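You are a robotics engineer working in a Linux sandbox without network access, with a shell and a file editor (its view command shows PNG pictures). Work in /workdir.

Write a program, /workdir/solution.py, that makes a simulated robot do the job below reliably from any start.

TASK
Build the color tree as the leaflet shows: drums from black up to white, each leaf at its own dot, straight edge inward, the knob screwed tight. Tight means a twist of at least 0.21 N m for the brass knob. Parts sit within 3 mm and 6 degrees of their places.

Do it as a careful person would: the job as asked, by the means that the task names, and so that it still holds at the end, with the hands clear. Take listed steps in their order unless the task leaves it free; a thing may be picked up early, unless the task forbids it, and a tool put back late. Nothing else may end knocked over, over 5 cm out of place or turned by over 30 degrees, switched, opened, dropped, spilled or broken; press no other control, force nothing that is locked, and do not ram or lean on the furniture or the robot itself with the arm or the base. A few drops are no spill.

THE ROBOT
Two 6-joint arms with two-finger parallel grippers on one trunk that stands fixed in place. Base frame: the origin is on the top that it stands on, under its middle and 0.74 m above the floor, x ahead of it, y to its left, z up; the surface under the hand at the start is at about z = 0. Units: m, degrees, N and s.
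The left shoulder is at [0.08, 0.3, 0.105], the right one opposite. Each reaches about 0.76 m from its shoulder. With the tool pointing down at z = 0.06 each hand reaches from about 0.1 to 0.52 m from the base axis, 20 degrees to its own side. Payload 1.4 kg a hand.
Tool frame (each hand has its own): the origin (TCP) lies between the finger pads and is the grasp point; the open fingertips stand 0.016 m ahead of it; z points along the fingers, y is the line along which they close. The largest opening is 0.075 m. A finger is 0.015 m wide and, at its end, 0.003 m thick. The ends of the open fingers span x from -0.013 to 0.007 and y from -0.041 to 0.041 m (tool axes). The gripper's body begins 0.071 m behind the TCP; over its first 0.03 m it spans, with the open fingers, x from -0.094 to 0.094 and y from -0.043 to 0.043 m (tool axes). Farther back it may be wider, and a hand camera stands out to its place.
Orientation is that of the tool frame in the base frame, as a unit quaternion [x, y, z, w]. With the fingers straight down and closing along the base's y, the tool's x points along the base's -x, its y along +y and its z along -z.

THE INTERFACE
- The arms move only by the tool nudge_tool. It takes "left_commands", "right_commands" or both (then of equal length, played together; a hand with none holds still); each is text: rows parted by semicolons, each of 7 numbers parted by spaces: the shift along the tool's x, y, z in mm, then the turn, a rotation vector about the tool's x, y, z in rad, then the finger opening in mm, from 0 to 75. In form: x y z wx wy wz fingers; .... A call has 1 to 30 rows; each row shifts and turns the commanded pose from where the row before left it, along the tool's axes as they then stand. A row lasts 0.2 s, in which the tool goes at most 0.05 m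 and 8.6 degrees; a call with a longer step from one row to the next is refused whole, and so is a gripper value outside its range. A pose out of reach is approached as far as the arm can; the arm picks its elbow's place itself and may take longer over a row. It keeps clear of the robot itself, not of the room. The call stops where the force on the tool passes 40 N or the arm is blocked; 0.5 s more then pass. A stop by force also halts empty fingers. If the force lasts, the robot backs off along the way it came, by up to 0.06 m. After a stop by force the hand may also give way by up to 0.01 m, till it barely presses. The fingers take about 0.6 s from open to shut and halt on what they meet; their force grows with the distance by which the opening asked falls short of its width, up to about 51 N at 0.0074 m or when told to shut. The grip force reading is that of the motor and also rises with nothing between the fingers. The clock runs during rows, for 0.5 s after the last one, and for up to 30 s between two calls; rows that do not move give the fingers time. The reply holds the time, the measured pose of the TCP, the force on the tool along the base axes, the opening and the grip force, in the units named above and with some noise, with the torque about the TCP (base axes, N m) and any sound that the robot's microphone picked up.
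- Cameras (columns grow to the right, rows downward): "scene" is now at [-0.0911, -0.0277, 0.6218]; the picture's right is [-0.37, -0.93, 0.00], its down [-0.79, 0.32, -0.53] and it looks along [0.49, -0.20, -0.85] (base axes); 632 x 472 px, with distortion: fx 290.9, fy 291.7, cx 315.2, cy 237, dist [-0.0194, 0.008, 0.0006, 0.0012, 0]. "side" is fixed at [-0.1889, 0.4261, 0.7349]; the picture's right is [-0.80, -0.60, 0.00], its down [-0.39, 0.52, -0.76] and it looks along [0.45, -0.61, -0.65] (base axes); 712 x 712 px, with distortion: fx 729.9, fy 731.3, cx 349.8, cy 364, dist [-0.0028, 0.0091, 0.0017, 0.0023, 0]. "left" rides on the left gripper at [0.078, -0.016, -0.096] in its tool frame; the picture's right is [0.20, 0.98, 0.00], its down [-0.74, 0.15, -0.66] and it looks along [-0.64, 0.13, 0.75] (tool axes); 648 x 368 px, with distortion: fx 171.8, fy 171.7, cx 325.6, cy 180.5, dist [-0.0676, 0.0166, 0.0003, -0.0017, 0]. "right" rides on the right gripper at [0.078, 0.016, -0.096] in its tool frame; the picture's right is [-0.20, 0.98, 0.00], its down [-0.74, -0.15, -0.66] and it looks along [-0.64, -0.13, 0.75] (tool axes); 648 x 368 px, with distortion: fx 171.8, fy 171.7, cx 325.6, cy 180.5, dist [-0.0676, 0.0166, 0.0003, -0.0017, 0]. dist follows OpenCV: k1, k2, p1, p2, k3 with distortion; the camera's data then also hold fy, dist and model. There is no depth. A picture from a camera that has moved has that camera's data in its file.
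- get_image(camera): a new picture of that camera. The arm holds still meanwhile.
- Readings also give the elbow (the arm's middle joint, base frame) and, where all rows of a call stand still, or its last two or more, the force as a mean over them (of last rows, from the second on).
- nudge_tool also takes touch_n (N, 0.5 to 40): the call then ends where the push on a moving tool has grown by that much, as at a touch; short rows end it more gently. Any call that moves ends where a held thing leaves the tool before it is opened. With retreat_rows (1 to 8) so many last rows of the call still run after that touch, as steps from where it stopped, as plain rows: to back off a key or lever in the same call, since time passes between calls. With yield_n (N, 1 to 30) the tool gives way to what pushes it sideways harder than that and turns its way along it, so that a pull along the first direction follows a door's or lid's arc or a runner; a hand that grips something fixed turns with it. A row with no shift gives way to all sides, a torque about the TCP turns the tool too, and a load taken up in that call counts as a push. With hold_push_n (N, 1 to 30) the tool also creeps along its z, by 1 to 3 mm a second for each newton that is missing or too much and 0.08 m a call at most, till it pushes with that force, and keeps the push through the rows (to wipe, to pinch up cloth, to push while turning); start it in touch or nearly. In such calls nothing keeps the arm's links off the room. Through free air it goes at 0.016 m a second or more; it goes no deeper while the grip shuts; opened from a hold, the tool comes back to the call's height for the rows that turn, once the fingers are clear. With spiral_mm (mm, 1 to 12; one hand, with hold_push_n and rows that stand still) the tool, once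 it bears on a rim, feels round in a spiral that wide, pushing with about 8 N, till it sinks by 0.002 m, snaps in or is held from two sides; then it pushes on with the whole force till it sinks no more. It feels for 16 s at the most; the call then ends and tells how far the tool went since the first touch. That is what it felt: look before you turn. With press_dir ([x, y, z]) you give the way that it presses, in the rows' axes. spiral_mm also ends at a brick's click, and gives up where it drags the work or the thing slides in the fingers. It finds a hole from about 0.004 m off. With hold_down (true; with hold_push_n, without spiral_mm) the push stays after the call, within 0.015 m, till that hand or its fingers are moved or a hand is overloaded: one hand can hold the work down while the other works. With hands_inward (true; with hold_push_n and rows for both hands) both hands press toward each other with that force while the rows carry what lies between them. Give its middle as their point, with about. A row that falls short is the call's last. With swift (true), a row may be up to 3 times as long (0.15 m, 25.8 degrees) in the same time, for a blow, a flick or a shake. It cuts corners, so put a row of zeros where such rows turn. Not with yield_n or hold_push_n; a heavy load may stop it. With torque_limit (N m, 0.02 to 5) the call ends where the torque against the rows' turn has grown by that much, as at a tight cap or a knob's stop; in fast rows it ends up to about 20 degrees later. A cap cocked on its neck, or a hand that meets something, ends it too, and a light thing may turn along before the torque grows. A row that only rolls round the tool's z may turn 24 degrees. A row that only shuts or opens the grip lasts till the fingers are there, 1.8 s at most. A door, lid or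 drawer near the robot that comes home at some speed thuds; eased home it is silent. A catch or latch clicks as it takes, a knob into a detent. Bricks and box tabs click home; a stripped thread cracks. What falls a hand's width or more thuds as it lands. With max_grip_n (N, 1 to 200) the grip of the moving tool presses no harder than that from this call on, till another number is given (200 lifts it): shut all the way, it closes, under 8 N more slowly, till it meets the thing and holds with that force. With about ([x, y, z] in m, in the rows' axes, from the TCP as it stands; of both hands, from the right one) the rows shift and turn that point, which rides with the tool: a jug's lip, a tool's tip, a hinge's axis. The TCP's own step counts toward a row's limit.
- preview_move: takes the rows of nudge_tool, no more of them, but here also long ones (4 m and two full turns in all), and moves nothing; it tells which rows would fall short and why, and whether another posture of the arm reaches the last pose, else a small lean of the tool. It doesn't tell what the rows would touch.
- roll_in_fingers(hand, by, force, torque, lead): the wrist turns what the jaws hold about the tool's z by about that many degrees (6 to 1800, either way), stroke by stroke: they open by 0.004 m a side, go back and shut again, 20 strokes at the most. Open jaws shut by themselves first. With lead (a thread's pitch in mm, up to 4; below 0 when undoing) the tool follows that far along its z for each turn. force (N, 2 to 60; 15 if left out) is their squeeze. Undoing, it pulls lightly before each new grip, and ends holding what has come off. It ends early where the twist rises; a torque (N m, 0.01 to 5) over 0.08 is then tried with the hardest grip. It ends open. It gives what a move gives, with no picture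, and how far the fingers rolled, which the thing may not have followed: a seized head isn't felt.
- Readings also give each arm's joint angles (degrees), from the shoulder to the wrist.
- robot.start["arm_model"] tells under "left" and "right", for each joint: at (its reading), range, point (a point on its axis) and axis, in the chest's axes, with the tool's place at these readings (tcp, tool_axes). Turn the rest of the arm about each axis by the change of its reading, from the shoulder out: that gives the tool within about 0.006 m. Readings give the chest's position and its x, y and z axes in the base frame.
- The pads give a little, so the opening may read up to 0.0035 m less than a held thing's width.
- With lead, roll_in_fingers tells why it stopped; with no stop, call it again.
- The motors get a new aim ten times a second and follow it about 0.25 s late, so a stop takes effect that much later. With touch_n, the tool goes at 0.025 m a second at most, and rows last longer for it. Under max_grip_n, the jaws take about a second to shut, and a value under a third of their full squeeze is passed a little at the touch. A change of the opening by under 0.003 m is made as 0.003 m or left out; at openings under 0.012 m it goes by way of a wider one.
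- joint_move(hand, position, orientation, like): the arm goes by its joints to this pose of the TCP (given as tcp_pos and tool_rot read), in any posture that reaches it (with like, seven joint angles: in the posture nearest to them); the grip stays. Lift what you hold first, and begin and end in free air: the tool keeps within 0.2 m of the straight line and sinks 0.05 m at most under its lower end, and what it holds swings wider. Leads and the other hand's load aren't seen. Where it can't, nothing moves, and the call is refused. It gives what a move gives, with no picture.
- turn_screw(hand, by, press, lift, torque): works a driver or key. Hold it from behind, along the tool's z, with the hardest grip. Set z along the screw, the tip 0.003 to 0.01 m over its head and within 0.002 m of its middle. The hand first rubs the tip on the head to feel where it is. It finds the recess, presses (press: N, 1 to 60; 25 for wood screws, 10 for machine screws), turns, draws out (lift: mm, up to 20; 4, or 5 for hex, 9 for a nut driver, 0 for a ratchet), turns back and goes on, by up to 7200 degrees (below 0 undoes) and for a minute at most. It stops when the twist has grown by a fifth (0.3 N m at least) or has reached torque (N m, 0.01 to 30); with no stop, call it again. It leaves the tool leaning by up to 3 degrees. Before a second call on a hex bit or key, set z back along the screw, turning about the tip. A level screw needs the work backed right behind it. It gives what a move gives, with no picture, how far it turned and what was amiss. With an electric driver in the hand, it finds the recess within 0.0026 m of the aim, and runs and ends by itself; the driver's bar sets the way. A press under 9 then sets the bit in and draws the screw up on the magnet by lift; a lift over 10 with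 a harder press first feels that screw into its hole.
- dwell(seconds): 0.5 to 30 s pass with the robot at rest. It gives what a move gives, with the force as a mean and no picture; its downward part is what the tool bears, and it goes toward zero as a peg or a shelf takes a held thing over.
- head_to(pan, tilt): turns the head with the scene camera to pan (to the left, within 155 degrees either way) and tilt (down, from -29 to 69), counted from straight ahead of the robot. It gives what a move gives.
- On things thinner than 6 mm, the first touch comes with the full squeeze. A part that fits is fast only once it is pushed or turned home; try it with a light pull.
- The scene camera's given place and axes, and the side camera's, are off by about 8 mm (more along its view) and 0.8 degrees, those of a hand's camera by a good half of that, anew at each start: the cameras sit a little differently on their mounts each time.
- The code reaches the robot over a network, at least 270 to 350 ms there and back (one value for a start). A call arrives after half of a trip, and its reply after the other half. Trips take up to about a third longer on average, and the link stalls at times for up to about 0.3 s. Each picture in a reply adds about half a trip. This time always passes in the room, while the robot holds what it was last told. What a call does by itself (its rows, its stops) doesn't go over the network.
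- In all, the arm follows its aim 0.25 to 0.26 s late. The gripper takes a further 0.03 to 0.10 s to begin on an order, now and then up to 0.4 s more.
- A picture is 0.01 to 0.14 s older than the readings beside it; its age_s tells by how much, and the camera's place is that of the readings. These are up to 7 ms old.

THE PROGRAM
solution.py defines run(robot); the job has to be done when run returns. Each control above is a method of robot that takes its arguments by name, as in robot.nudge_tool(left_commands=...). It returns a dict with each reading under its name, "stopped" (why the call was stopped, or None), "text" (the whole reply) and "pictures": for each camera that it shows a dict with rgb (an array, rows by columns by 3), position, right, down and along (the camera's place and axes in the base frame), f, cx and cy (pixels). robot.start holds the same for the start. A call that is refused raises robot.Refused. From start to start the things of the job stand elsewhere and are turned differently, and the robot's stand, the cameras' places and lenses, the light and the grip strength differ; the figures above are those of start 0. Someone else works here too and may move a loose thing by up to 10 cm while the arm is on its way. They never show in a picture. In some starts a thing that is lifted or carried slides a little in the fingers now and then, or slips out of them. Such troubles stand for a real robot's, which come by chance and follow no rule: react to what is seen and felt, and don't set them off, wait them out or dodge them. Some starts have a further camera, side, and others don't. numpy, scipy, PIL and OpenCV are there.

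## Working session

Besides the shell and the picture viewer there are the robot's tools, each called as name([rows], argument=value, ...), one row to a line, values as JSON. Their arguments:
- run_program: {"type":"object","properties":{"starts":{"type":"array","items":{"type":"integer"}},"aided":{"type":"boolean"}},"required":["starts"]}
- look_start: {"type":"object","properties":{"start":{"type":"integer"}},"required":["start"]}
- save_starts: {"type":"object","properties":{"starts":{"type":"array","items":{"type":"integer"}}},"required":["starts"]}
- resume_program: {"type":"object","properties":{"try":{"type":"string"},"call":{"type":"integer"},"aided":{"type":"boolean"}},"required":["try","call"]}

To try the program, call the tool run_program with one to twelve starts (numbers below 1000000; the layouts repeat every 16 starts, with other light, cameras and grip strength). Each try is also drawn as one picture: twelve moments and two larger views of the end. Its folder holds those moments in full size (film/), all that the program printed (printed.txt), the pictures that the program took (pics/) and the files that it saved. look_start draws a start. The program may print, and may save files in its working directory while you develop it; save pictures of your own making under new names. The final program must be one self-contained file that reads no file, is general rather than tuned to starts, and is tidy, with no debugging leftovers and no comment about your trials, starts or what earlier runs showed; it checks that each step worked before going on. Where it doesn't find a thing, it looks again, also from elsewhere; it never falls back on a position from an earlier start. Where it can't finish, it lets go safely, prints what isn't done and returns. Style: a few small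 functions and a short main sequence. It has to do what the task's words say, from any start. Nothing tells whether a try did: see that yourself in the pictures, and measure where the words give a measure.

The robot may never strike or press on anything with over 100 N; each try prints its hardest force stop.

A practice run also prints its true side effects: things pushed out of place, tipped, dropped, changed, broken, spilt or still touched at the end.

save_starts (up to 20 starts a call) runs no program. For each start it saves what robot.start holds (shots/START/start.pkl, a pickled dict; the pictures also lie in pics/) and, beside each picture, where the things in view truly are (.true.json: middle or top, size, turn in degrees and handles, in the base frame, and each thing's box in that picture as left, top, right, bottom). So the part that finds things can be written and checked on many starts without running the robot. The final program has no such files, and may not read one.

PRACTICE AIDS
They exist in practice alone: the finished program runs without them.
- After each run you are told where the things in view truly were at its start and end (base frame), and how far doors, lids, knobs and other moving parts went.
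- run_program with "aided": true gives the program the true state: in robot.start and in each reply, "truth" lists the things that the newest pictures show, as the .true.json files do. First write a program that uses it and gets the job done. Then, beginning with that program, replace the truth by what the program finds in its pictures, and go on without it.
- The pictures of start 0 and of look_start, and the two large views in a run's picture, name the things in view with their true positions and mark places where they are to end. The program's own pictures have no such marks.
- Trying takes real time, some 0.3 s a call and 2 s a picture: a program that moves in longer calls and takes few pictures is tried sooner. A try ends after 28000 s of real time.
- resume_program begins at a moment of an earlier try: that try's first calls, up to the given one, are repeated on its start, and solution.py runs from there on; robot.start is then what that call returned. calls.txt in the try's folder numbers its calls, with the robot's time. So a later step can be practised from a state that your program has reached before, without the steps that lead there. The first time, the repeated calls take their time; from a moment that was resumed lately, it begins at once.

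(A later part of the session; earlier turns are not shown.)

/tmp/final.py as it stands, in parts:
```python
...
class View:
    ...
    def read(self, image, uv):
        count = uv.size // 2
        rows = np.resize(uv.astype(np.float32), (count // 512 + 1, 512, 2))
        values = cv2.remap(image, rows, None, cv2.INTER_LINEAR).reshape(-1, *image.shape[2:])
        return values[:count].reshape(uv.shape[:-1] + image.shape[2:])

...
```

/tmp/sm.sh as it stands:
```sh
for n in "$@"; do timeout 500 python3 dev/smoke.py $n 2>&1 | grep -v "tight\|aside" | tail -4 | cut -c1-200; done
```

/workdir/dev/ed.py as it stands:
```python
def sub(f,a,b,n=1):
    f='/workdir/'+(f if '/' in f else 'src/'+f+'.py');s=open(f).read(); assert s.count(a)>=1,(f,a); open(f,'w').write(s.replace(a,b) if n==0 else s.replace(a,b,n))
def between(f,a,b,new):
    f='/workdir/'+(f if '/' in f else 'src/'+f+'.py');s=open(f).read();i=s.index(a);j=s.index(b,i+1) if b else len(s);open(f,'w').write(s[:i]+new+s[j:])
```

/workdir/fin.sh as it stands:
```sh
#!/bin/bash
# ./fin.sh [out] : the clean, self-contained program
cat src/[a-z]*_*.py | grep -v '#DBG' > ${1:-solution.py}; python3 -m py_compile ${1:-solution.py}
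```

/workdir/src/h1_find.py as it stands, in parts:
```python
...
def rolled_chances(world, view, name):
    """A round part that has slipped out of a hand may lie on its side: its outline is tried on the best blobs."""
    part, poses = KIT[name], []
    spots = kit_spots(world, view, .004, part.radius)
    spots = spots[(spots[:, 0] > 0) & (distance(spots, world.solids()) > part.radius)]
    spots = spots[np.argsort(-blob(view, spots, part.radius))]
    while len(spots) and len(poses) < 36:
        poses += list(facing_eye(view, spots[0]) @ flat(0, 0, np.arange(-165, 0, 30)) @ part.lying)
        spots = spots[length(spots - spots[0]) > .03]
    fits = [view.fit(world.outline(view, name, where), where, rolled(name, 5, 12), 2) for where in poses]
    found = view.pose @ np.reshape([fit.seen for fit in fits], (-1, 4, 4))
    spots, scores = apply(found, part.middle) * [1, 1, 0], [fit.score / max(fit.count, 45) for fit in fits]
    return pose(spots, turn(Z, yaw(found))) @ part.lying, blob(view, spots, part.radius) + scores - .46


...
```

```bash
cd /workdir/dev && python3 - <<'E'
from ed import *
sub('h1_find','spots = spots[(spots[:, 0] > 0) & (distance','spots = spots[(np.abs(spots[:, 0] - .24) < .24) & (distance')
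sub('h1_find','+ scores - .46','+ scores - .51')
E
cd ..; cat dev/drop.py; echo ------; cat dev/smoke.py; echo -----; cat dev/flip.py
```

```text
def drop(world,arm):
    hue=arm.load;u=world.chance.uniform;arm.other.rest()
    for _ in range(600):
        spot=np.array([u(.15,.33),u(min(world.across),max(world.across)),u(.03,.07)])
        if distance(spot*[1,1,0],world.solids([hue]))<.07-_/1e4: continue
        T=pose(spot,turn(Z,u(-180,180))@turn(X,u(-25,25))@turn(Y,u(-30,30)))@pose((-.03,0,0))@inv(world.belief.values[hue])
        if arm.ease(T[None],0)[0]>.3 and arm.route(arm.solve(T)) is not None: break
    with contextlib.suppress(Trouble,world.robot.Refused): arm.travel(T,settle=False)
    world.forget(hue);arm.grip(.05)
    with contextlib.suppress(Trouble,world.robot.Refused): arm.go(backed(arm.tool(),.05),settle=False)
WANT=[]
_edge_grips=edge_grips
def edge_grips(hue,where):
    for liking,grip,width,middle in _edge_grips(hue,where):
        yield liking+.5*((middle[2]>.05)==len(WANT)%2),grip,width,middle
def cycle(world,hue):
    if not world.parent[hue]: gather(world,hue)
    if holder_of(world,hue).holds_edges(): relay(holder_of(world,hue),hue)
    say('relayed',hue)
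def run(robot):
    world=World(robot);world.chance=np.random.default_rng(int(abs(robot.start['left_tcp_pos'][0])*1e4))
    survey(world)
    for hue in world.chance.permutation(list(HUES))[:2]:
        hue=str(hue);arm=next(a for a in world.arms.values() if fetching_lean(a,hue))
        persist(world,lambda w:take_leaf(arm,hue,top_grip(fetching_lean(arm,hue))))
        for k in range(3):
            WANT.append(0)
            drop(world,holder_of(world,hue))
            persist(world,cycle,hue)
        persist(world,lambda w:hand_over(holder_of(w,hue),hue,outer_grip(hue)));say('outer')
        drop(world,holder_of(world,hue));search(world,KIT,views_nearest_first(world))
run=guarded(run)
------
"""kinematic fake robot: runs the whole program with perfect perception, to catch plain bugs.  smoke.py LAYOUT..."""
from lib import *
class Rob:
    class Refused(Exception): pass
    def __init__(s,n):
        s.start=pickle.load(open(f'/workdir/shots/{n}/start.pkl','rb'));s.t=0;s.strokes=0
        s.pose={h:read_pose(s.start,h) for h in SIDE};s.w={h:.075 for h in SIDE}
        s.mount={h:inv(s.pose[h])@View(s.start['pictures'][h]).given for h in SIDE}
    def reply(s,stopped=None):
        r=dict(stopped=stopped,text='',time_s=s.t)
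        for h in SIDE:
            r|={h+'_tcp_pos':place(s.pose[h]),h+'_tool_rot':Rotation.from_matrix(s.pose[h][:3,:3]).as_quat(),h+'_gripper_width':s.w[h],h+'_contact_force':[0,0,0],h+'_moment':[0,0,.5*(W[0].wound>2100 and 0<s.w[h]<.04)],h+'_grip_force':0}
        return r
    def nudge_tool(s,left_commands=None,right_commands=None,torque_limit=None,**k):
        h='left' if left_commands else 'right';rows=np.array([[float(x) for x in r.split()] for r in (left_commands or right_commands).split(';')])
        assert len(rows)<=30 and length(rows[:,:3]).max()<=50 and length(rows[:,3:6]).max()<=np.radians(8.6) and rows[:,6].min()>=0 and rows[:,6].max()<=75,(length(rows[:,:3]).max(),length(rows[:,3:6]).max())
        stopped=None
        if torque_limit:
            s.strokes+=1
            if s.strokes>5: rows=rows[:2];stopped='torque grew'
        for r in rows: s.pose[h]=s.pose[h]@motion(np.r_[r[:3]/1000,r[3:6]]);s.t+=.2
        s.t+=1
        if rows[-1,6]>0: s.w[h]=rows[-1,6]/1000;s.shut=getattr(s,'shut',{})|{h:False}
        elif not s.shut.get(h):
            s.shut[h]=True;w=W[0];tip=place(w.arms[h].tool())
            c={n:length(apply(w.where(n),Z*KIT[n].height/2)-tip) for n in STACK if w.known(n)}|{'rod':length(apply(w.where('foot'),Z*(ROD_TOP-.005))-tip)-(.0 if s.w[h]<.031 and s.w[h]>.029 else -1)}
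            n=min(c,key=c.get);s.w[h]=.003 if min(abs(s.w[h]-Leaf.opening),abs(s.w[h]-.02))<1e-4 else .008 if n=='rod' else 2*KIT[n].radius-.0015
        return s.reply(stopped)
    def preview_move(s,**k): return dict(text='every row is in reach')
    def head_to(s,**k): return s.reply()
    def get_image(s,camera):
        p=dict(s.start['pictures'][camera])
        if camera in SIDE:
            T=s.pose[camera]@s.mount[camera];p|=dict(position=T[:3,3],right=T[:3,0],down=T[:3,1],along=T[:3,2])
        s.t+=.5
        return dict(pictures={camera:p})
W=[None];_init=World.__init__
def init(self,robot): W[0]=self;_init(self,robot)
World.__init__=init
def fit(view,outline,where,doubt,keep=4): return Fit(inv(view.pose)@where,inv(spread(.5,.3)),np.zeros(6),.6,50,30)
View.fit=fit
def debug_fit(*a): pass
def debug_end(*a): pass
def debug_look(world,view,reply): view.truth={};DBG['calls']+=1
for n in map(int,sys.argv[1:]):
    ref=Rob(n%16);w0=World(ref);seed(w0,LAYOUTS[n%16],0);w0.add('leaflet',flat(*LEAFLETS[n%16]),spread(3,1))
    if n>=16:
        rng=np.random.default_rng(n)
        for name in ['foot']*(n%3>0)+list(rng.choice(STACK,2,replace=False)):
            for _ in range(200):
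                T=pose(turn(Z,rng.uniform(0,360))@X*rng.uniform(.05,.1))@w0.where(name)
                if distance(place(T)+.01*Z,w0.solids([name])+STANDS)>(FOOT_RADIUS if name=='foot' else KIT[name].radius)+.015: print('moved',name,place(w0.where(name))[:2].round(2),place(T)[:2].round(2));w0.belief.values[name]=T;break
    def chances(world,view,name):
        if name in DRUMS: world.shade[name]=DRUMS.index(name)
        return w0.where(name)[None],np.ones(1)
    def hue_votes(world,view): return np.array([[h==k for k in HUES] for h in ['green','red','purple','yellow','blue','pink','orange','teal']],float)
    import lib;lib.__dict__.update(hole_mark=lambda *a:float(n%2 and next(ONCE,0)),chances=chances,hue_votes=hue_votes,debug_fit=debug_fit,debug_end=debug_end,debug_look=debug_look)
    ONCE=iter([1]);t=time.process_time();rob=Rob(n%16);DBG['calls']=0
    run(rob);open('/tmp/smoke_log.txt','w').write('\n'.join(DBG['log']));print('layout',n,'robot time',round(rob.t),'cpu',round(time.process_time()-t))
-----
def run(robot):
    world=World(robot)
    survey(world)
    def flip(w):
        if not w.parent['knob']: fetch_round(w,'knob')
        turn_over(holder_of(w,'knob'))
        arm=holder_of(w,'knob');view=w.look(arm.side)
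        say('flipped',arm.side,hole_mark(view,w.where('knob')[None],KIT['knob']),view.truth.get('brass knob'))
    persist(world,flip)
    set_down(holder_of(world,'knob'));world.forget('knob')
    for arm in world.arms.values(): arm.rest()
    say('down',world.look('scene').truth.get('brass knob'))
    persist(world,stack,'knob')
    say('stacked',world.look('scene').truth.get('brass knob'))
run=guarded(run)
```

```bash
cd /workdir && python3 - <<'E'
s=open('dev/smoke.py').read()
s=s.replace("View.fit=fit\n","View.fit=fit\nWorld.dots_differ=lambda *a:False\n")
open('dev/smoke.py','w').write(s)
E
(bash /tmp/sm.sh 3 8 10 0 5 > /tmp/s1.txt 2>&1 &) ; bash /tmp/sm.sh 1 2 4 6 7 > /tmp/s2.txt 2>&1; sleep 15; cat /tmp/s1.txt /tmp/s2.txt | head -60
```

```text
The colour tree is built.
layout 3 robot time 1977 cpu 68
The colour tree is built.
layout 8 robot time 1832 cpu 59
The colour tree is built.
layout 10 robot time 1934 cpu 63
The colour tree is built.
layout 0 robot time 1798 cpu 55
Trouble: the knob does not go onto the rod
The colour tree is built.
layout 1 robot time 1851 cpu 61
The colour tree is built.
layout 2 robot time 1713 cpu 54
The colour tree is built.
layout 4 robot time 1739 cpu 55
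The colour tree is built.
layout 6 robot time 1752 cpu 55
Trouble: the knob does not go onto the rod
The colour tree is built.
layout 7 robot time 1878 cpu 57
```

```bash
cd /workdir; cat /tmp/s1.txt | tail -4; ps aux | grep smoke | head -3; timeout 200 python3 dev/smoke.py 1 2>&1 | tail -8 | cut -c1-200; grep -n -i "knob" /tmp/smoke_log.txt | cut -c1-200 | head -40
```

```text
layout 0 robot time 1798 cpu 55
Trouble: the knob does not go onto the rod
The colour tree is built.
layout 5 robot time 1860 cpu 57
agent    16480  0.0  0.0    644   264 ?        R    21:38   0:00 grep smoke
[200s c77] aside light grey ('right', 4, np.int64(-10))
Trouble: the knob does not go onto the rod
[1431s c598] tighten left 30 2.172 -90.000
[1845s c745] tight 2162.308 0.000
The colour tree is built.
layout 1 robot time 1851 cpu 57
10:[10s c5]   find knob 1.00 next -9.00 [ 313. -173.    0.] -155.000
617:[1300s c541] carry knob 1.158 left 20 -61.858
619:[1306s c543] expect knob 0.600
621:[1310s c545] expect knob 0.600
623:[1314s c547] expect knob 0.600
625:[1316s c548] hold knob 0.030
638:[1348s c563] grip knob [-0.01  0.05 -0.01 -0.01  0.   -0.01]
640:[1350s c564] hold knob 0.030
649:[1375s c574] TROUBLE the knob does not go onto the rod
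652:[1384s c576] carry knob 1.158 left 20 -133.024
655:[1393s c579] expect knob 0.600
657:[1396s c581] expect knob 0.600
659:[1400s c583] expect knob 0.600
661:[1402s c584] hold knob 0.030
670:[1424s c594] onto knob [ -0.08  -1.68 162.9   -0.59   0.61  87.17]
672:[1427s c595] low knob [358.  24. 187.]
```

```bash
cd /workdir && sed -n 617,672p /tmp/smoke_log.txt | cut -c1-160
```

```text
[1300s c541] carry knob 1.158 left 20 -61.858
[1306s c542]      left at [ 302. -153.   86.] err [-0.  0. -0.] 0.0 F [0 0 0] M [0, 0, 0.0] w 0.052 0
[1306s c543] expect knob 0.600
[1310s c544]      left at [ 308. -164.   54.] err [-0.  0. -0.] 0.0 F [0 0 0] M [0, 0, 0.0] w 0.052 0
[1310s c545] expect knob 0.600
[1314s c546]      left at [ 312. -172.   30.] err [-0.  0. -0.] 0.0 F [0 0 0] M [0, 0, 0.0] w 0.052 0
[1314s c547] expect knob 0.600
[1316s c548]      left at [ 312. -172.   30.] err [-0.  0. -0.] 0.0 F [0 0 0] M [0, 0, 0.0] w 0.030 0
[1316s c548] hold knob 0.030
[1318s c550]      left at [ 306. -160.   83.] err [-0.  0. -0.] 0.0 F [0 0 0] M [0, 0, 0.0] w 0.030 0
[1318s c551] meeting 17 1.000 0.017
[1318s c551] meeting 1 0.645 0.017
[1318s c551] meeting 3 0.677 0.017
[1318s c551] meeting 11 1.000 0.017
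[1318s c551] meeting 11 1.000 0.017
[1326s c552]      left at [355. 111. 270.] err [-0.  0. -0.] 0.0 F [0 0 0] M [0, 0, 0.0] w 0.030 0
[1328s c553]      left at [360. 107. 268.] err [-0.  0. -0.] 0.0 F [0 0 0] M [0, 0, 0.0] w 0.030 0
[1336s c556]      right at [324.   1. 275.] err [ 0. -0.  0.] 0.0 F [0 0 0] M [0, 0, 0.0] w 0.052 0
[1340s c558]      right at [350.   4. 245.] err [ 0. -0.  0.] 0.0 F [0 0 0] M [0, 0, 0.0] w 0.052 0
[1344s c560]      right at [357.  57. 258.] err [ 0. -0.  0.] 0.0 F [0 0 0] M [0, 0, 0.0] w 0.052 0
[1348s c562]      right at [361.  85. 265.] err [ 0. -0.  0.] 0.0 F [0 0 0] M [0, 0, 0.0] w 0.052 0
[1348s c563] grip knob [-0.01  0.05 -0.01 -0.01  0.   -0.01]
[1350s c564]      right at [361.  85. 265.] err [ 0. -0.  0.] 0.0 F [0 0 0] M [0, 0, 0.0] w 0.030 0
[1350s c564] hold knob 0.030
[1352s c565]      left at [360. 107. 268.] err [-0.  0. -0.] 0.0 F [0 0 0] M [0, 0, 0.0] w 0.056 0
[1354s c566]      left at [346. 153. 282.] err [-0.  0. -0.] 0.0 F [0 0 0] M [0, 0, 0.0] w 0.056 0
[1359s c568]      left at [229. 362. 381.] err [0. 0. 0.] 0.0 F [0 0 0] M [0, 0, 0.0] w 0.056 0
[1367s c570]      right at [257. 159.  71.] err [-0.  0. -0.] 0.0 F [0 0 0] M [0, 0, 0.0] w 0.030 0
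[1368s c571]      right at [255. 159.  69.] err [-0.  0. -0.] 0.0 F [0 0 0] M [0, 0, 0.0] w 0.030 0
[1372s c572]      right at [260. 170.  31.] err [-0.  0. -0.] 0.0 F [0 0 0] M [0, 0, 0.0] w 0.030 0
[1374s c573]      right at [260. 170.  31.] err [-0.  0. -0.] 0.0 F [0 0 0] M [0, 0, 0.0] w 0.051 0
[1375s c574]      right at [253. 154.  88.] err [0. 0. 0.] 0.0 F [0 0 0] M [0, 0, 0.0] w 0.051 0
[1375s c574] TROUBLE the knob does not go onto the rod
[1382s c575]      right at [ 250. -350.  412.] err [0. 0. 0.] 0.0 F [0 0 0] M [0, 0, 0.0] w 0.051 0
[1384s c576]      right at [ 229. -362.  381.] err [0. 0. 0.] 0.0 F [0 0 0] M [0, 0, 0.0] w 0.051 0
[1384s c576] carry knob 1.158 left 20 -133.024
[1391s c577]      left at [278. 188.  78.] err [-0.  0. -0.] 0.0 F [0 0 0] M [0, 0, 0.0] w 0.052 0
[1393s c578]      left at [278. 188.  78.] err [-0.  0. -0.] 0.0 F [0 0 0] M [0, 0, 0.0] w 0.052 0
[1393s c579] expect knob 0.600
[1396s c580]      left at [270. 179.  45.] err [-0.  0.  0.] 0.0 F [0 0 0] M [0, 0, 0.0] w 0.052 0
[1396s c581] expect knob 0.600
[1400s c582]      left at [264. 172.  22.] err [-0.  0. -0.] 0.0 F [0 0 0] M [0, 0, 0.0] w 0.052 0
[1400s c583] expect knob 0.600
[1402s c584]      left at [264. 172.  22.] err [-0.  0. -0.] 0.0 F [0 0 0] M [0, 0, 0.0] w 0.030 0
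[1402s c584] hold knob 0.030
[1405s c586]      left at [272. 181.  75.] err [-0.  0. -0.] 0.0 F [0 0 0] M [0, 0, 0.0] w 0.030 0
[1412s c588]      left at [357.  24. 222.] err [ 0. -0. -0.] 0.0 F [0 0 0] M [0, 0, 0.0] w 0.030 0
[1414s c589]      left at [357.  24. 224.] err [ 0. -0. -0.] 0.0 F [0 0 0] M [0, 0, 0.0] w 0.030 0
[1414s c590] expect foot 0.600
[1417s c591]      left at [358.  24. 205.] err [ 0. -0. -0.] 0.0 F [0 0 0] M [0, 0, 0.0] w 0.030 0
[1417s c592] expect foot 0.600
[1421s c593]      left at [358.  24. 203.] err [ 0. -0. -0.] 0.0 F [0 0 0] M [0, 0, 0.0] w 0.030 0
[1424s c594]      left at [357.  25. 189.] err [ 0. -0. -0.] 0.0 F [0 0 0] M [0, 0, 0.0] w 0.030 0
[1424s c594] onto knob [ -0.08  -1.68 162.9   -0.59   0.61  87.17]
[1427s c595]      left at [358.  24. 194.] err [ 0.  0. -0.] 0.0 F [0 0 0] M [0, 0, 0.0] w 0.030 0
[1427s c595] low knob [358.  24. 187.]
```

```bash
cd /workdir && rm -rf src_033 && cp -r src src_033 && ./fin.sh && wc -l solution.py && awk 'length>120{print FILENAME": "FNR": "length}' solution.py; grep -n "note(\|say(\|debug\|DBG\|truth\|open(" solution.py | head; python3 - <<'E'
import ast,re,builtins
src=open('/workdir/solution.py').read();t=ast.parse(src)
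names=[n.name for n in ast.walk(t) if isinstance(n,(ast.FunctionDef,ast.ClassDef))]
names+=[x.id for n in t.body if isinstance(n,ast.Assign) for tg in n.targets for x in ast.walk(tg) if isinstance(x,ast.Name)]
print('unused',[n for n in names if len(re.findall(r'\b'+n+r'\b',src))<2])
stored={x.id for x in ast.walk(t) if isinstance(x,ast.Name) and isinstance(x.ctx,ast.Store)}|set(names)|{a.arg for a in ast.walk(t) if isinstance(a,ast.arg)}|set(dir(builtins))|{'np','cv2','itertools','contextlib','Rotation','linear_sum_assignment','trouble','defeat'}
print('undefined',{x.id for x in ast.walk(t) if isinstance(x,ast.Name)}-stored)
for f in ast.walk(t):
    if isinstance(f,ast.FunctionDef):
        st={x.id for x in ast.walk(f) if isinstance(x,ast.Name) and isinstance(x.ctx,ast.Store)}|{a.arg for a in f.args.args};ld={x.id for x in ast.walk(f) if isinstance(x,ast.Name) and isinstance(x.ctx,ast.Load)}
        if st-ld-{'_','self'}: print(f.name,st-ld-{'_','self'})
print(sorted([(f.end_lineno-f.lineno,f.name) for f in ast.walk(t) if isinstance(f,ast.FunctionDef)])[-5:])
E
```

```text
2094 solution.py
unused []
undefined set()
outline {'eye'}
outline {'eye'}
[(19, 'adopt'), (19, 'outline'), (20, 'twist'), (22, 'search'), (22, 'take_round')]
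```

run_program(starts=[124,125,126,127])

```text
start 124: the program ran to its end; ended at 1861 s after 754 calls; force stops 0; side effects: none; picture: runs/033_start124/film.png
truly, at the start (base frame, m): color tree foot middle [0.255, -0.187, 0.087], turned 114.0 degrees; black drum middle [0.22, -0.381, 0.016], turned 137.0 degrees; dark grey drum middle [0.165, -0.007, 0.014], turned -36.0 degrees; light grey drum middle [0.122, -0.436, 0.016], turned 3.0 degrees; white drum middle [0.256, -0.008, 0.015], turned -97.0 degrees; green hue leaf middle [0.386, 0.161, 0.075], turned 6.0 degrees; red hue leaf middle [0.39, 0.115, 0.076], turned 6.0 degrees; purple hue leaf middle [0.395, 0.069, 0.076], turned 6.0 degrees; yellow hue leaf middle [0.4, 0.023, 0.075], turned 6.0 degrees; blue hue leaf middle [0.405, -0.393, 0.076], turned -2.0 degrees; pink hue leaf middle [0.404, -0.439, 0.075], turned -2.0 degrees; orange hue leaf middle [0.402, -0.485, 0.075], turned -2.0 degrees; teal hue leaf middle [0.39, -0.53, 0.075], turned -2.0 degrees; top disc middle [0.126, 0.159, 0.007], turned 91.0 degrees; brass knob middle [0.249, -0.59, 0.009], turned 11.0 degrees; leaf holder middle [0.372, 0.09, 0.012], turned -84.0 degrees
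truly, at the end (base frame, m): color tree foot middle [0.346, -0.205, 0.087], turned -154.0 degrees; black drum middle [0.346, -0.206, 0.041], turned -27.0 degrees; dark grey drum middle [0.345, -0.206, 0.071], turned 1.0 degrees; light grey drum middle [0.345, -0.206, 0.101], turned 167.0 degrees; white drum middle [0.346, -0.206, 0.131], turned -46.0 degrees; green hue leaf middle [0.324, -0.268, 0.078], turned -109.0 degrees; red hue leaf middle [0.317, -0.146, 0.078], turned 116.0 degrees; purple hue leaf middle [0.405, -0.177, 0.078], turned 26.0 degrees; yellow hue leaf middle [0.286, -0.234, 0.078], turned -154.0 degrees; blue hue leaf middle [0.408, -0.227, 0.078], turned -19.0 degrees; pink hue leaf middle [0.366, -0.143, 0.078], turned 71.0 degrees; orange hue leaf middle [0.283, -0.184, 0.078], turned 161.0 degrees; teal hue leaf middle [0.37, -0.256, 0.078], turned -64.0 degrees; top disc middle [0.345, -0.205, 0.153], turned 0.0 degrees; brass knob middle [0.346, -0.205, 0.169], turned 162.0 degrees; set square middle [0.069, 0.619, 0.187], turned 104.0 degrees
Trouble: the foot is not where it was
The colour tree is built.

start 125: the program ran to its end; ended at 1988 s after 778 calls; force stops 0; side effects: none; picture: runs/033_start125/film.png
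truly, at the start (base frame, m): color tree foot middle [0.182, -0.054, 0.087], turned 88.0 degrees; black drum middle [0.14, -0.201, 0.016], turned 10.0 degrees; dark grey drum middle [0.09, 0.118, 0.014], turned -12.0 degrees; light grey drum middle [0.313, -0.323, 0.016], turned -56.0 degrees; white drum middle [0.294, 0.139, 0.015], turned -149.0 degrees; green hue leaf middle [0.453, 0.122, 0.075], turned 4.0 degrees; red hue leaf middle [0.457, 0.076, 0.076], turned 4.0 degrees; purple hue leaf middle [0.46, 0.031, 0.076], turned 4.0 degrees; yellow hue leaf middle [0.464, -0.015, 0.075], turned 4.0 degrees; blue hue leaf middle [0.445, -0.191, 0.076], turned 18.0 degrees; pink hue leaf middle [0.46, -0.234, 0.075], turned 18.0 degrees; orange hue leaf middle [0.475, -0.278, 0.075], turned 18.0 degrees; teal hue leaf middle [0.479, -0.325, 0.075], turned 18.0 degrees; top disc middle [0.26, 0.271, 0.007], turned 12.0 degrees; brass knob middle [0.181, -0.43, 0.009], turned -30.0 degrees; leaf holder middle [0.447, -0.263, 0.012], turned -72.0 degrees
truly, at the end (base frame, m): color tree foot middle [0.181, -0.058, 0.087], turned -164.0 degrees; black drum middle [0.181, -0.058, 0.041], turned 171.0 degrees; dark grey drum middle [0.181, -0.058, 0.071], turned 22.0 degrees; light grey drum middle [0.181, -0.058, 0.101], turned 119.0 degrees; white drum middle [0.181, -0.058, 0.131], turned -80.0 degrees; green hue leaf middle [0.149, -0.115, 0.078], turned -119.0 degrees; red hue leaf middle [0.163, 0.006, 0.078], turned 106.0 degrees; purple hue leaf middle [0.244, -0.04, 0.078], turned 16.0 degrees; yellow hue leaf middle [0.118, -0.076, 0.078], turned -164.0 degrees; blue hue leaf middle [0.238, -0.09, 0.078], turned -29.0 degrees; pink hue leaf middle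 [0.213, 0.0, 0.078], turned 61.0 degrees; orange hue leaf middle [0.123, -0.026, 0.078], turned 151.0 degrees; teal hue leaf middle [0.196, -0.111, 0.078], turned -74.0 degrees; top disc middle [0.18, -0.058, 0.153], turned 41.0 degrees; brass knob middle [0.181, -0.058, 0.169], turned 157.0 degrees; leaf holder middle [0.447, -0.263, 0.012], turned -72.0 degrees
The colour tree is built.

start 126: the program ran to its end; ended at 1814 s after 740 calls; force stops 0; side effects: none; picture: runs/033_start126/film.png
truly, at the start (base frame, m): color tree foot middle [0.304, 0.154, 0.087], turned 89.0 degrees; black drum middle [0.246, -0.038, 0.016], turned -165.0 degrees; dark grey drum middle [0.167, 0.356, 0.014], turned 23.0 degrees; light grey drum middle [0.192, -0.183, 0.016], turned 11.0 degrees; white drum middle [0.24, 0.376, 0.015], turned -30.0 degrees; green hue leaf middle [0.403, 0.454, 0.075], turned 6.0 degrees; red hue leaf middle [0.408, 0.408, 0.076], turned 6.0 degrees; purple hue leaf middle [0.413, 0.362, 0.076], turned 6.0 degrees; yellow hue leaf middle [0.418, 0.317, 0.075], turned 6.0 degrees; blue hue leaf middle [0.385, -0.048, 0.076], turned -13.0 degrees; pink hue leaf middle [0.375, -0.093, 0.075], turned -13.0 degrees; orange hue leaf middle [0.365, -0.138, 0.075], turned -13.0 degrees; teal hue leaf middle [0.344, -0.18, 0.075], turned -13.0 degrees; top disc middle [-0.004, 0.461, 0.007], turned 28.0 degrees; brass knob middle [0.213, -0.25, 0.009], turned -15.0 degrees; leaf holder middle [0.39, 0.383, 0.012], turned -84.0 degrees
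truly, at the end (base frame, m): color tree foot middle [0.3, 0.155, 0.087], turned -22.0 degrees; black drum middle [0.3, 0.155, 0.041], turned 96.0 degrees; dark grey drum middle [0.3, 0.155, 0.071], turned -35.0 degrees; light grey drum middle [0.3, 0.155, 0.101], turned -27.0 degrees; white drum middle [0.3, 0.155, 0.131], turned 124.0 degrees; green hue leaf middle [0.361, 0.18, 0.078], turned 23.0 degrees; red hue leaf middle [0.275, 0.094, 0.078], turned -112.0 degrees; purple hue leaf middle [0.239, 0.18, 0.078], turned 158.0 degrees; yellow hue leaf middle [0.361, 0.13, 0.078], turned -22.0 degrees; blue hue leaf middle [0.274, 0.216, 0.078], turned 113.0 degrees; pink hue leaf middle [0.239, 0.129, 0.078], turned -157.0 degrees; orange hue leaf middle [0.325, 0.094, 0.078], turned -67.0 degrees; teal hue leaf middle [0.321, 0.206, 0.078], turned 68.0 degrees; top disc middle [0.3, 0.155, 0.153], turned -145.0 degrees; brass knob middle [0.3, 0.155, 0.169], turned 33.0 degrees; leaf holder middle [0.389, 0.383, 0.012], turned -84.0 degrees
The colour tree is built.

start 127: the program ran to its end; ended at 2216 s after 887 calls; force stops 0; side effects: none; picture: runs/033_start127/film.png
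truly, at the start (base frame, m): color tree foot middle [0.249, -0.181, 0.087], turned -3.0 degrees; black drum middle [-0.049, -0.25, 0.016], turned -38.0 degrees; dark grey drum middle [0.113, 0.046, 0.014], turned -34.0 degrees; light grey drum middle [0.057, -0.464, 0.016], turned 16.0 degrees; white drum middle [0.039, -0.141, 0.015], turned 88.0 degrees; green hue leaf middle [0.336, 0.112, 0.075], turned -3.0 degrees; red hue leaf middle [0.333, 0.067, 0.076], turned -3.0 degrees; purple hue leaf middle [0.331, 0.021, 0.076], turned -3.0 degrees; yellow hue leaf middle [0.33, -0.025, 0.075], turned -3.0 degrees; blue hue leaf middle [0.296, -0.36, 0.076], turned -15.0 degrees; pink hue leaf middle [0.283, -0.405, 0.075], turned -15.0 degrees; orange hue leaf middle [0.271, -0.449, 0.075], turned -15.0 degrees; teal hue leaf middle [0.249, -0.491, 0.075], turned -15.0 degrees; top disc middle [0.073, 0.154, 0.007], turned -32.0 degrees; brass knob middle [-0.014, -0.423, 0.009], turned -84.0 degrees; leaf holder middle [0.257, -0.421, 0.012], turned -105.0 degrees
truly, at the end (base frame, m): color tree foot middle [0.258, -0.185, 0.087], turned -164.0 degrees; black drum middle [0.258, -0.185, 0.041], turned 152.0 degrees; dark grey drum middle [0.257, -0.185, 0.071], turned -136.0 degrees; light grey drum middle [0.257, -0.185, 0.101], turned -165.0 degrees; white drum middle [0.258, -0.185, 0.131], turned -106.0 degrees; green hue leaf middle [0.226, -0.243, 0.078], turned -119.0 degrees; red hue leaf middle [0.239, -0.122, 0.078], turned 106.0 degrees; purple hue leaf middle [0.321, -0.166, 0.078], turned 16.0 degrees; yellow hue leaf middle [0.194, -0.204, 0.078], turned -164.0 degrees; blue hue leaf middle [0.315, -0.217, 0.078], turned -29.0 degrees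; pink hue leaf middle [0.289, -0.127, 0.078], turned 62.0 degrees; orange hue leaf middle [0.2, -0.153, 0.078], turned 151.0 degrees; teal hue leaf middle [0.273, -0.238, 0.078], turned -74.0 degrees; top disc middle [0.257, -0.185, 0.153], turned -78.0 degrees; brass knob middle [0.258, -0.185, 0.169], turned 103.0 degrees; leaf holder middle [0.257, -0.421, 0.012], turned -105.0 degrees
Trouble: the white drum does not go onto the rod
Trouble: the right arm cannot get there
The colour tree is built.
```

```bash
cd /workdir; ls runs/033_start124 runs/033_start124/film | head -40
python3 - <<'E'
import cv2,numpy as np
ims=[]
for s in (124,125,126,127):
    m=cv2.imread(f'/workdir/runs/033_start{s}/film.png');print(m.shape)
E
```

```text
runs/033_start124:
calls.txt
film
film.png
pics
printed.txt
solution.py

runs/033_start124/film:
00_0s.png
01_56s.png
02_146s.png
03_234s.png
04_445s.png
05_619s.png
06_794s.png
07_895s.png
08_1145s.png
09_1289s.png
10_1681s.png
11_1861s.png
(1000, 1280, 3)
(1000, 1280, 3)
(1000, 1280, 3)
(1000, 1280, 3)
```

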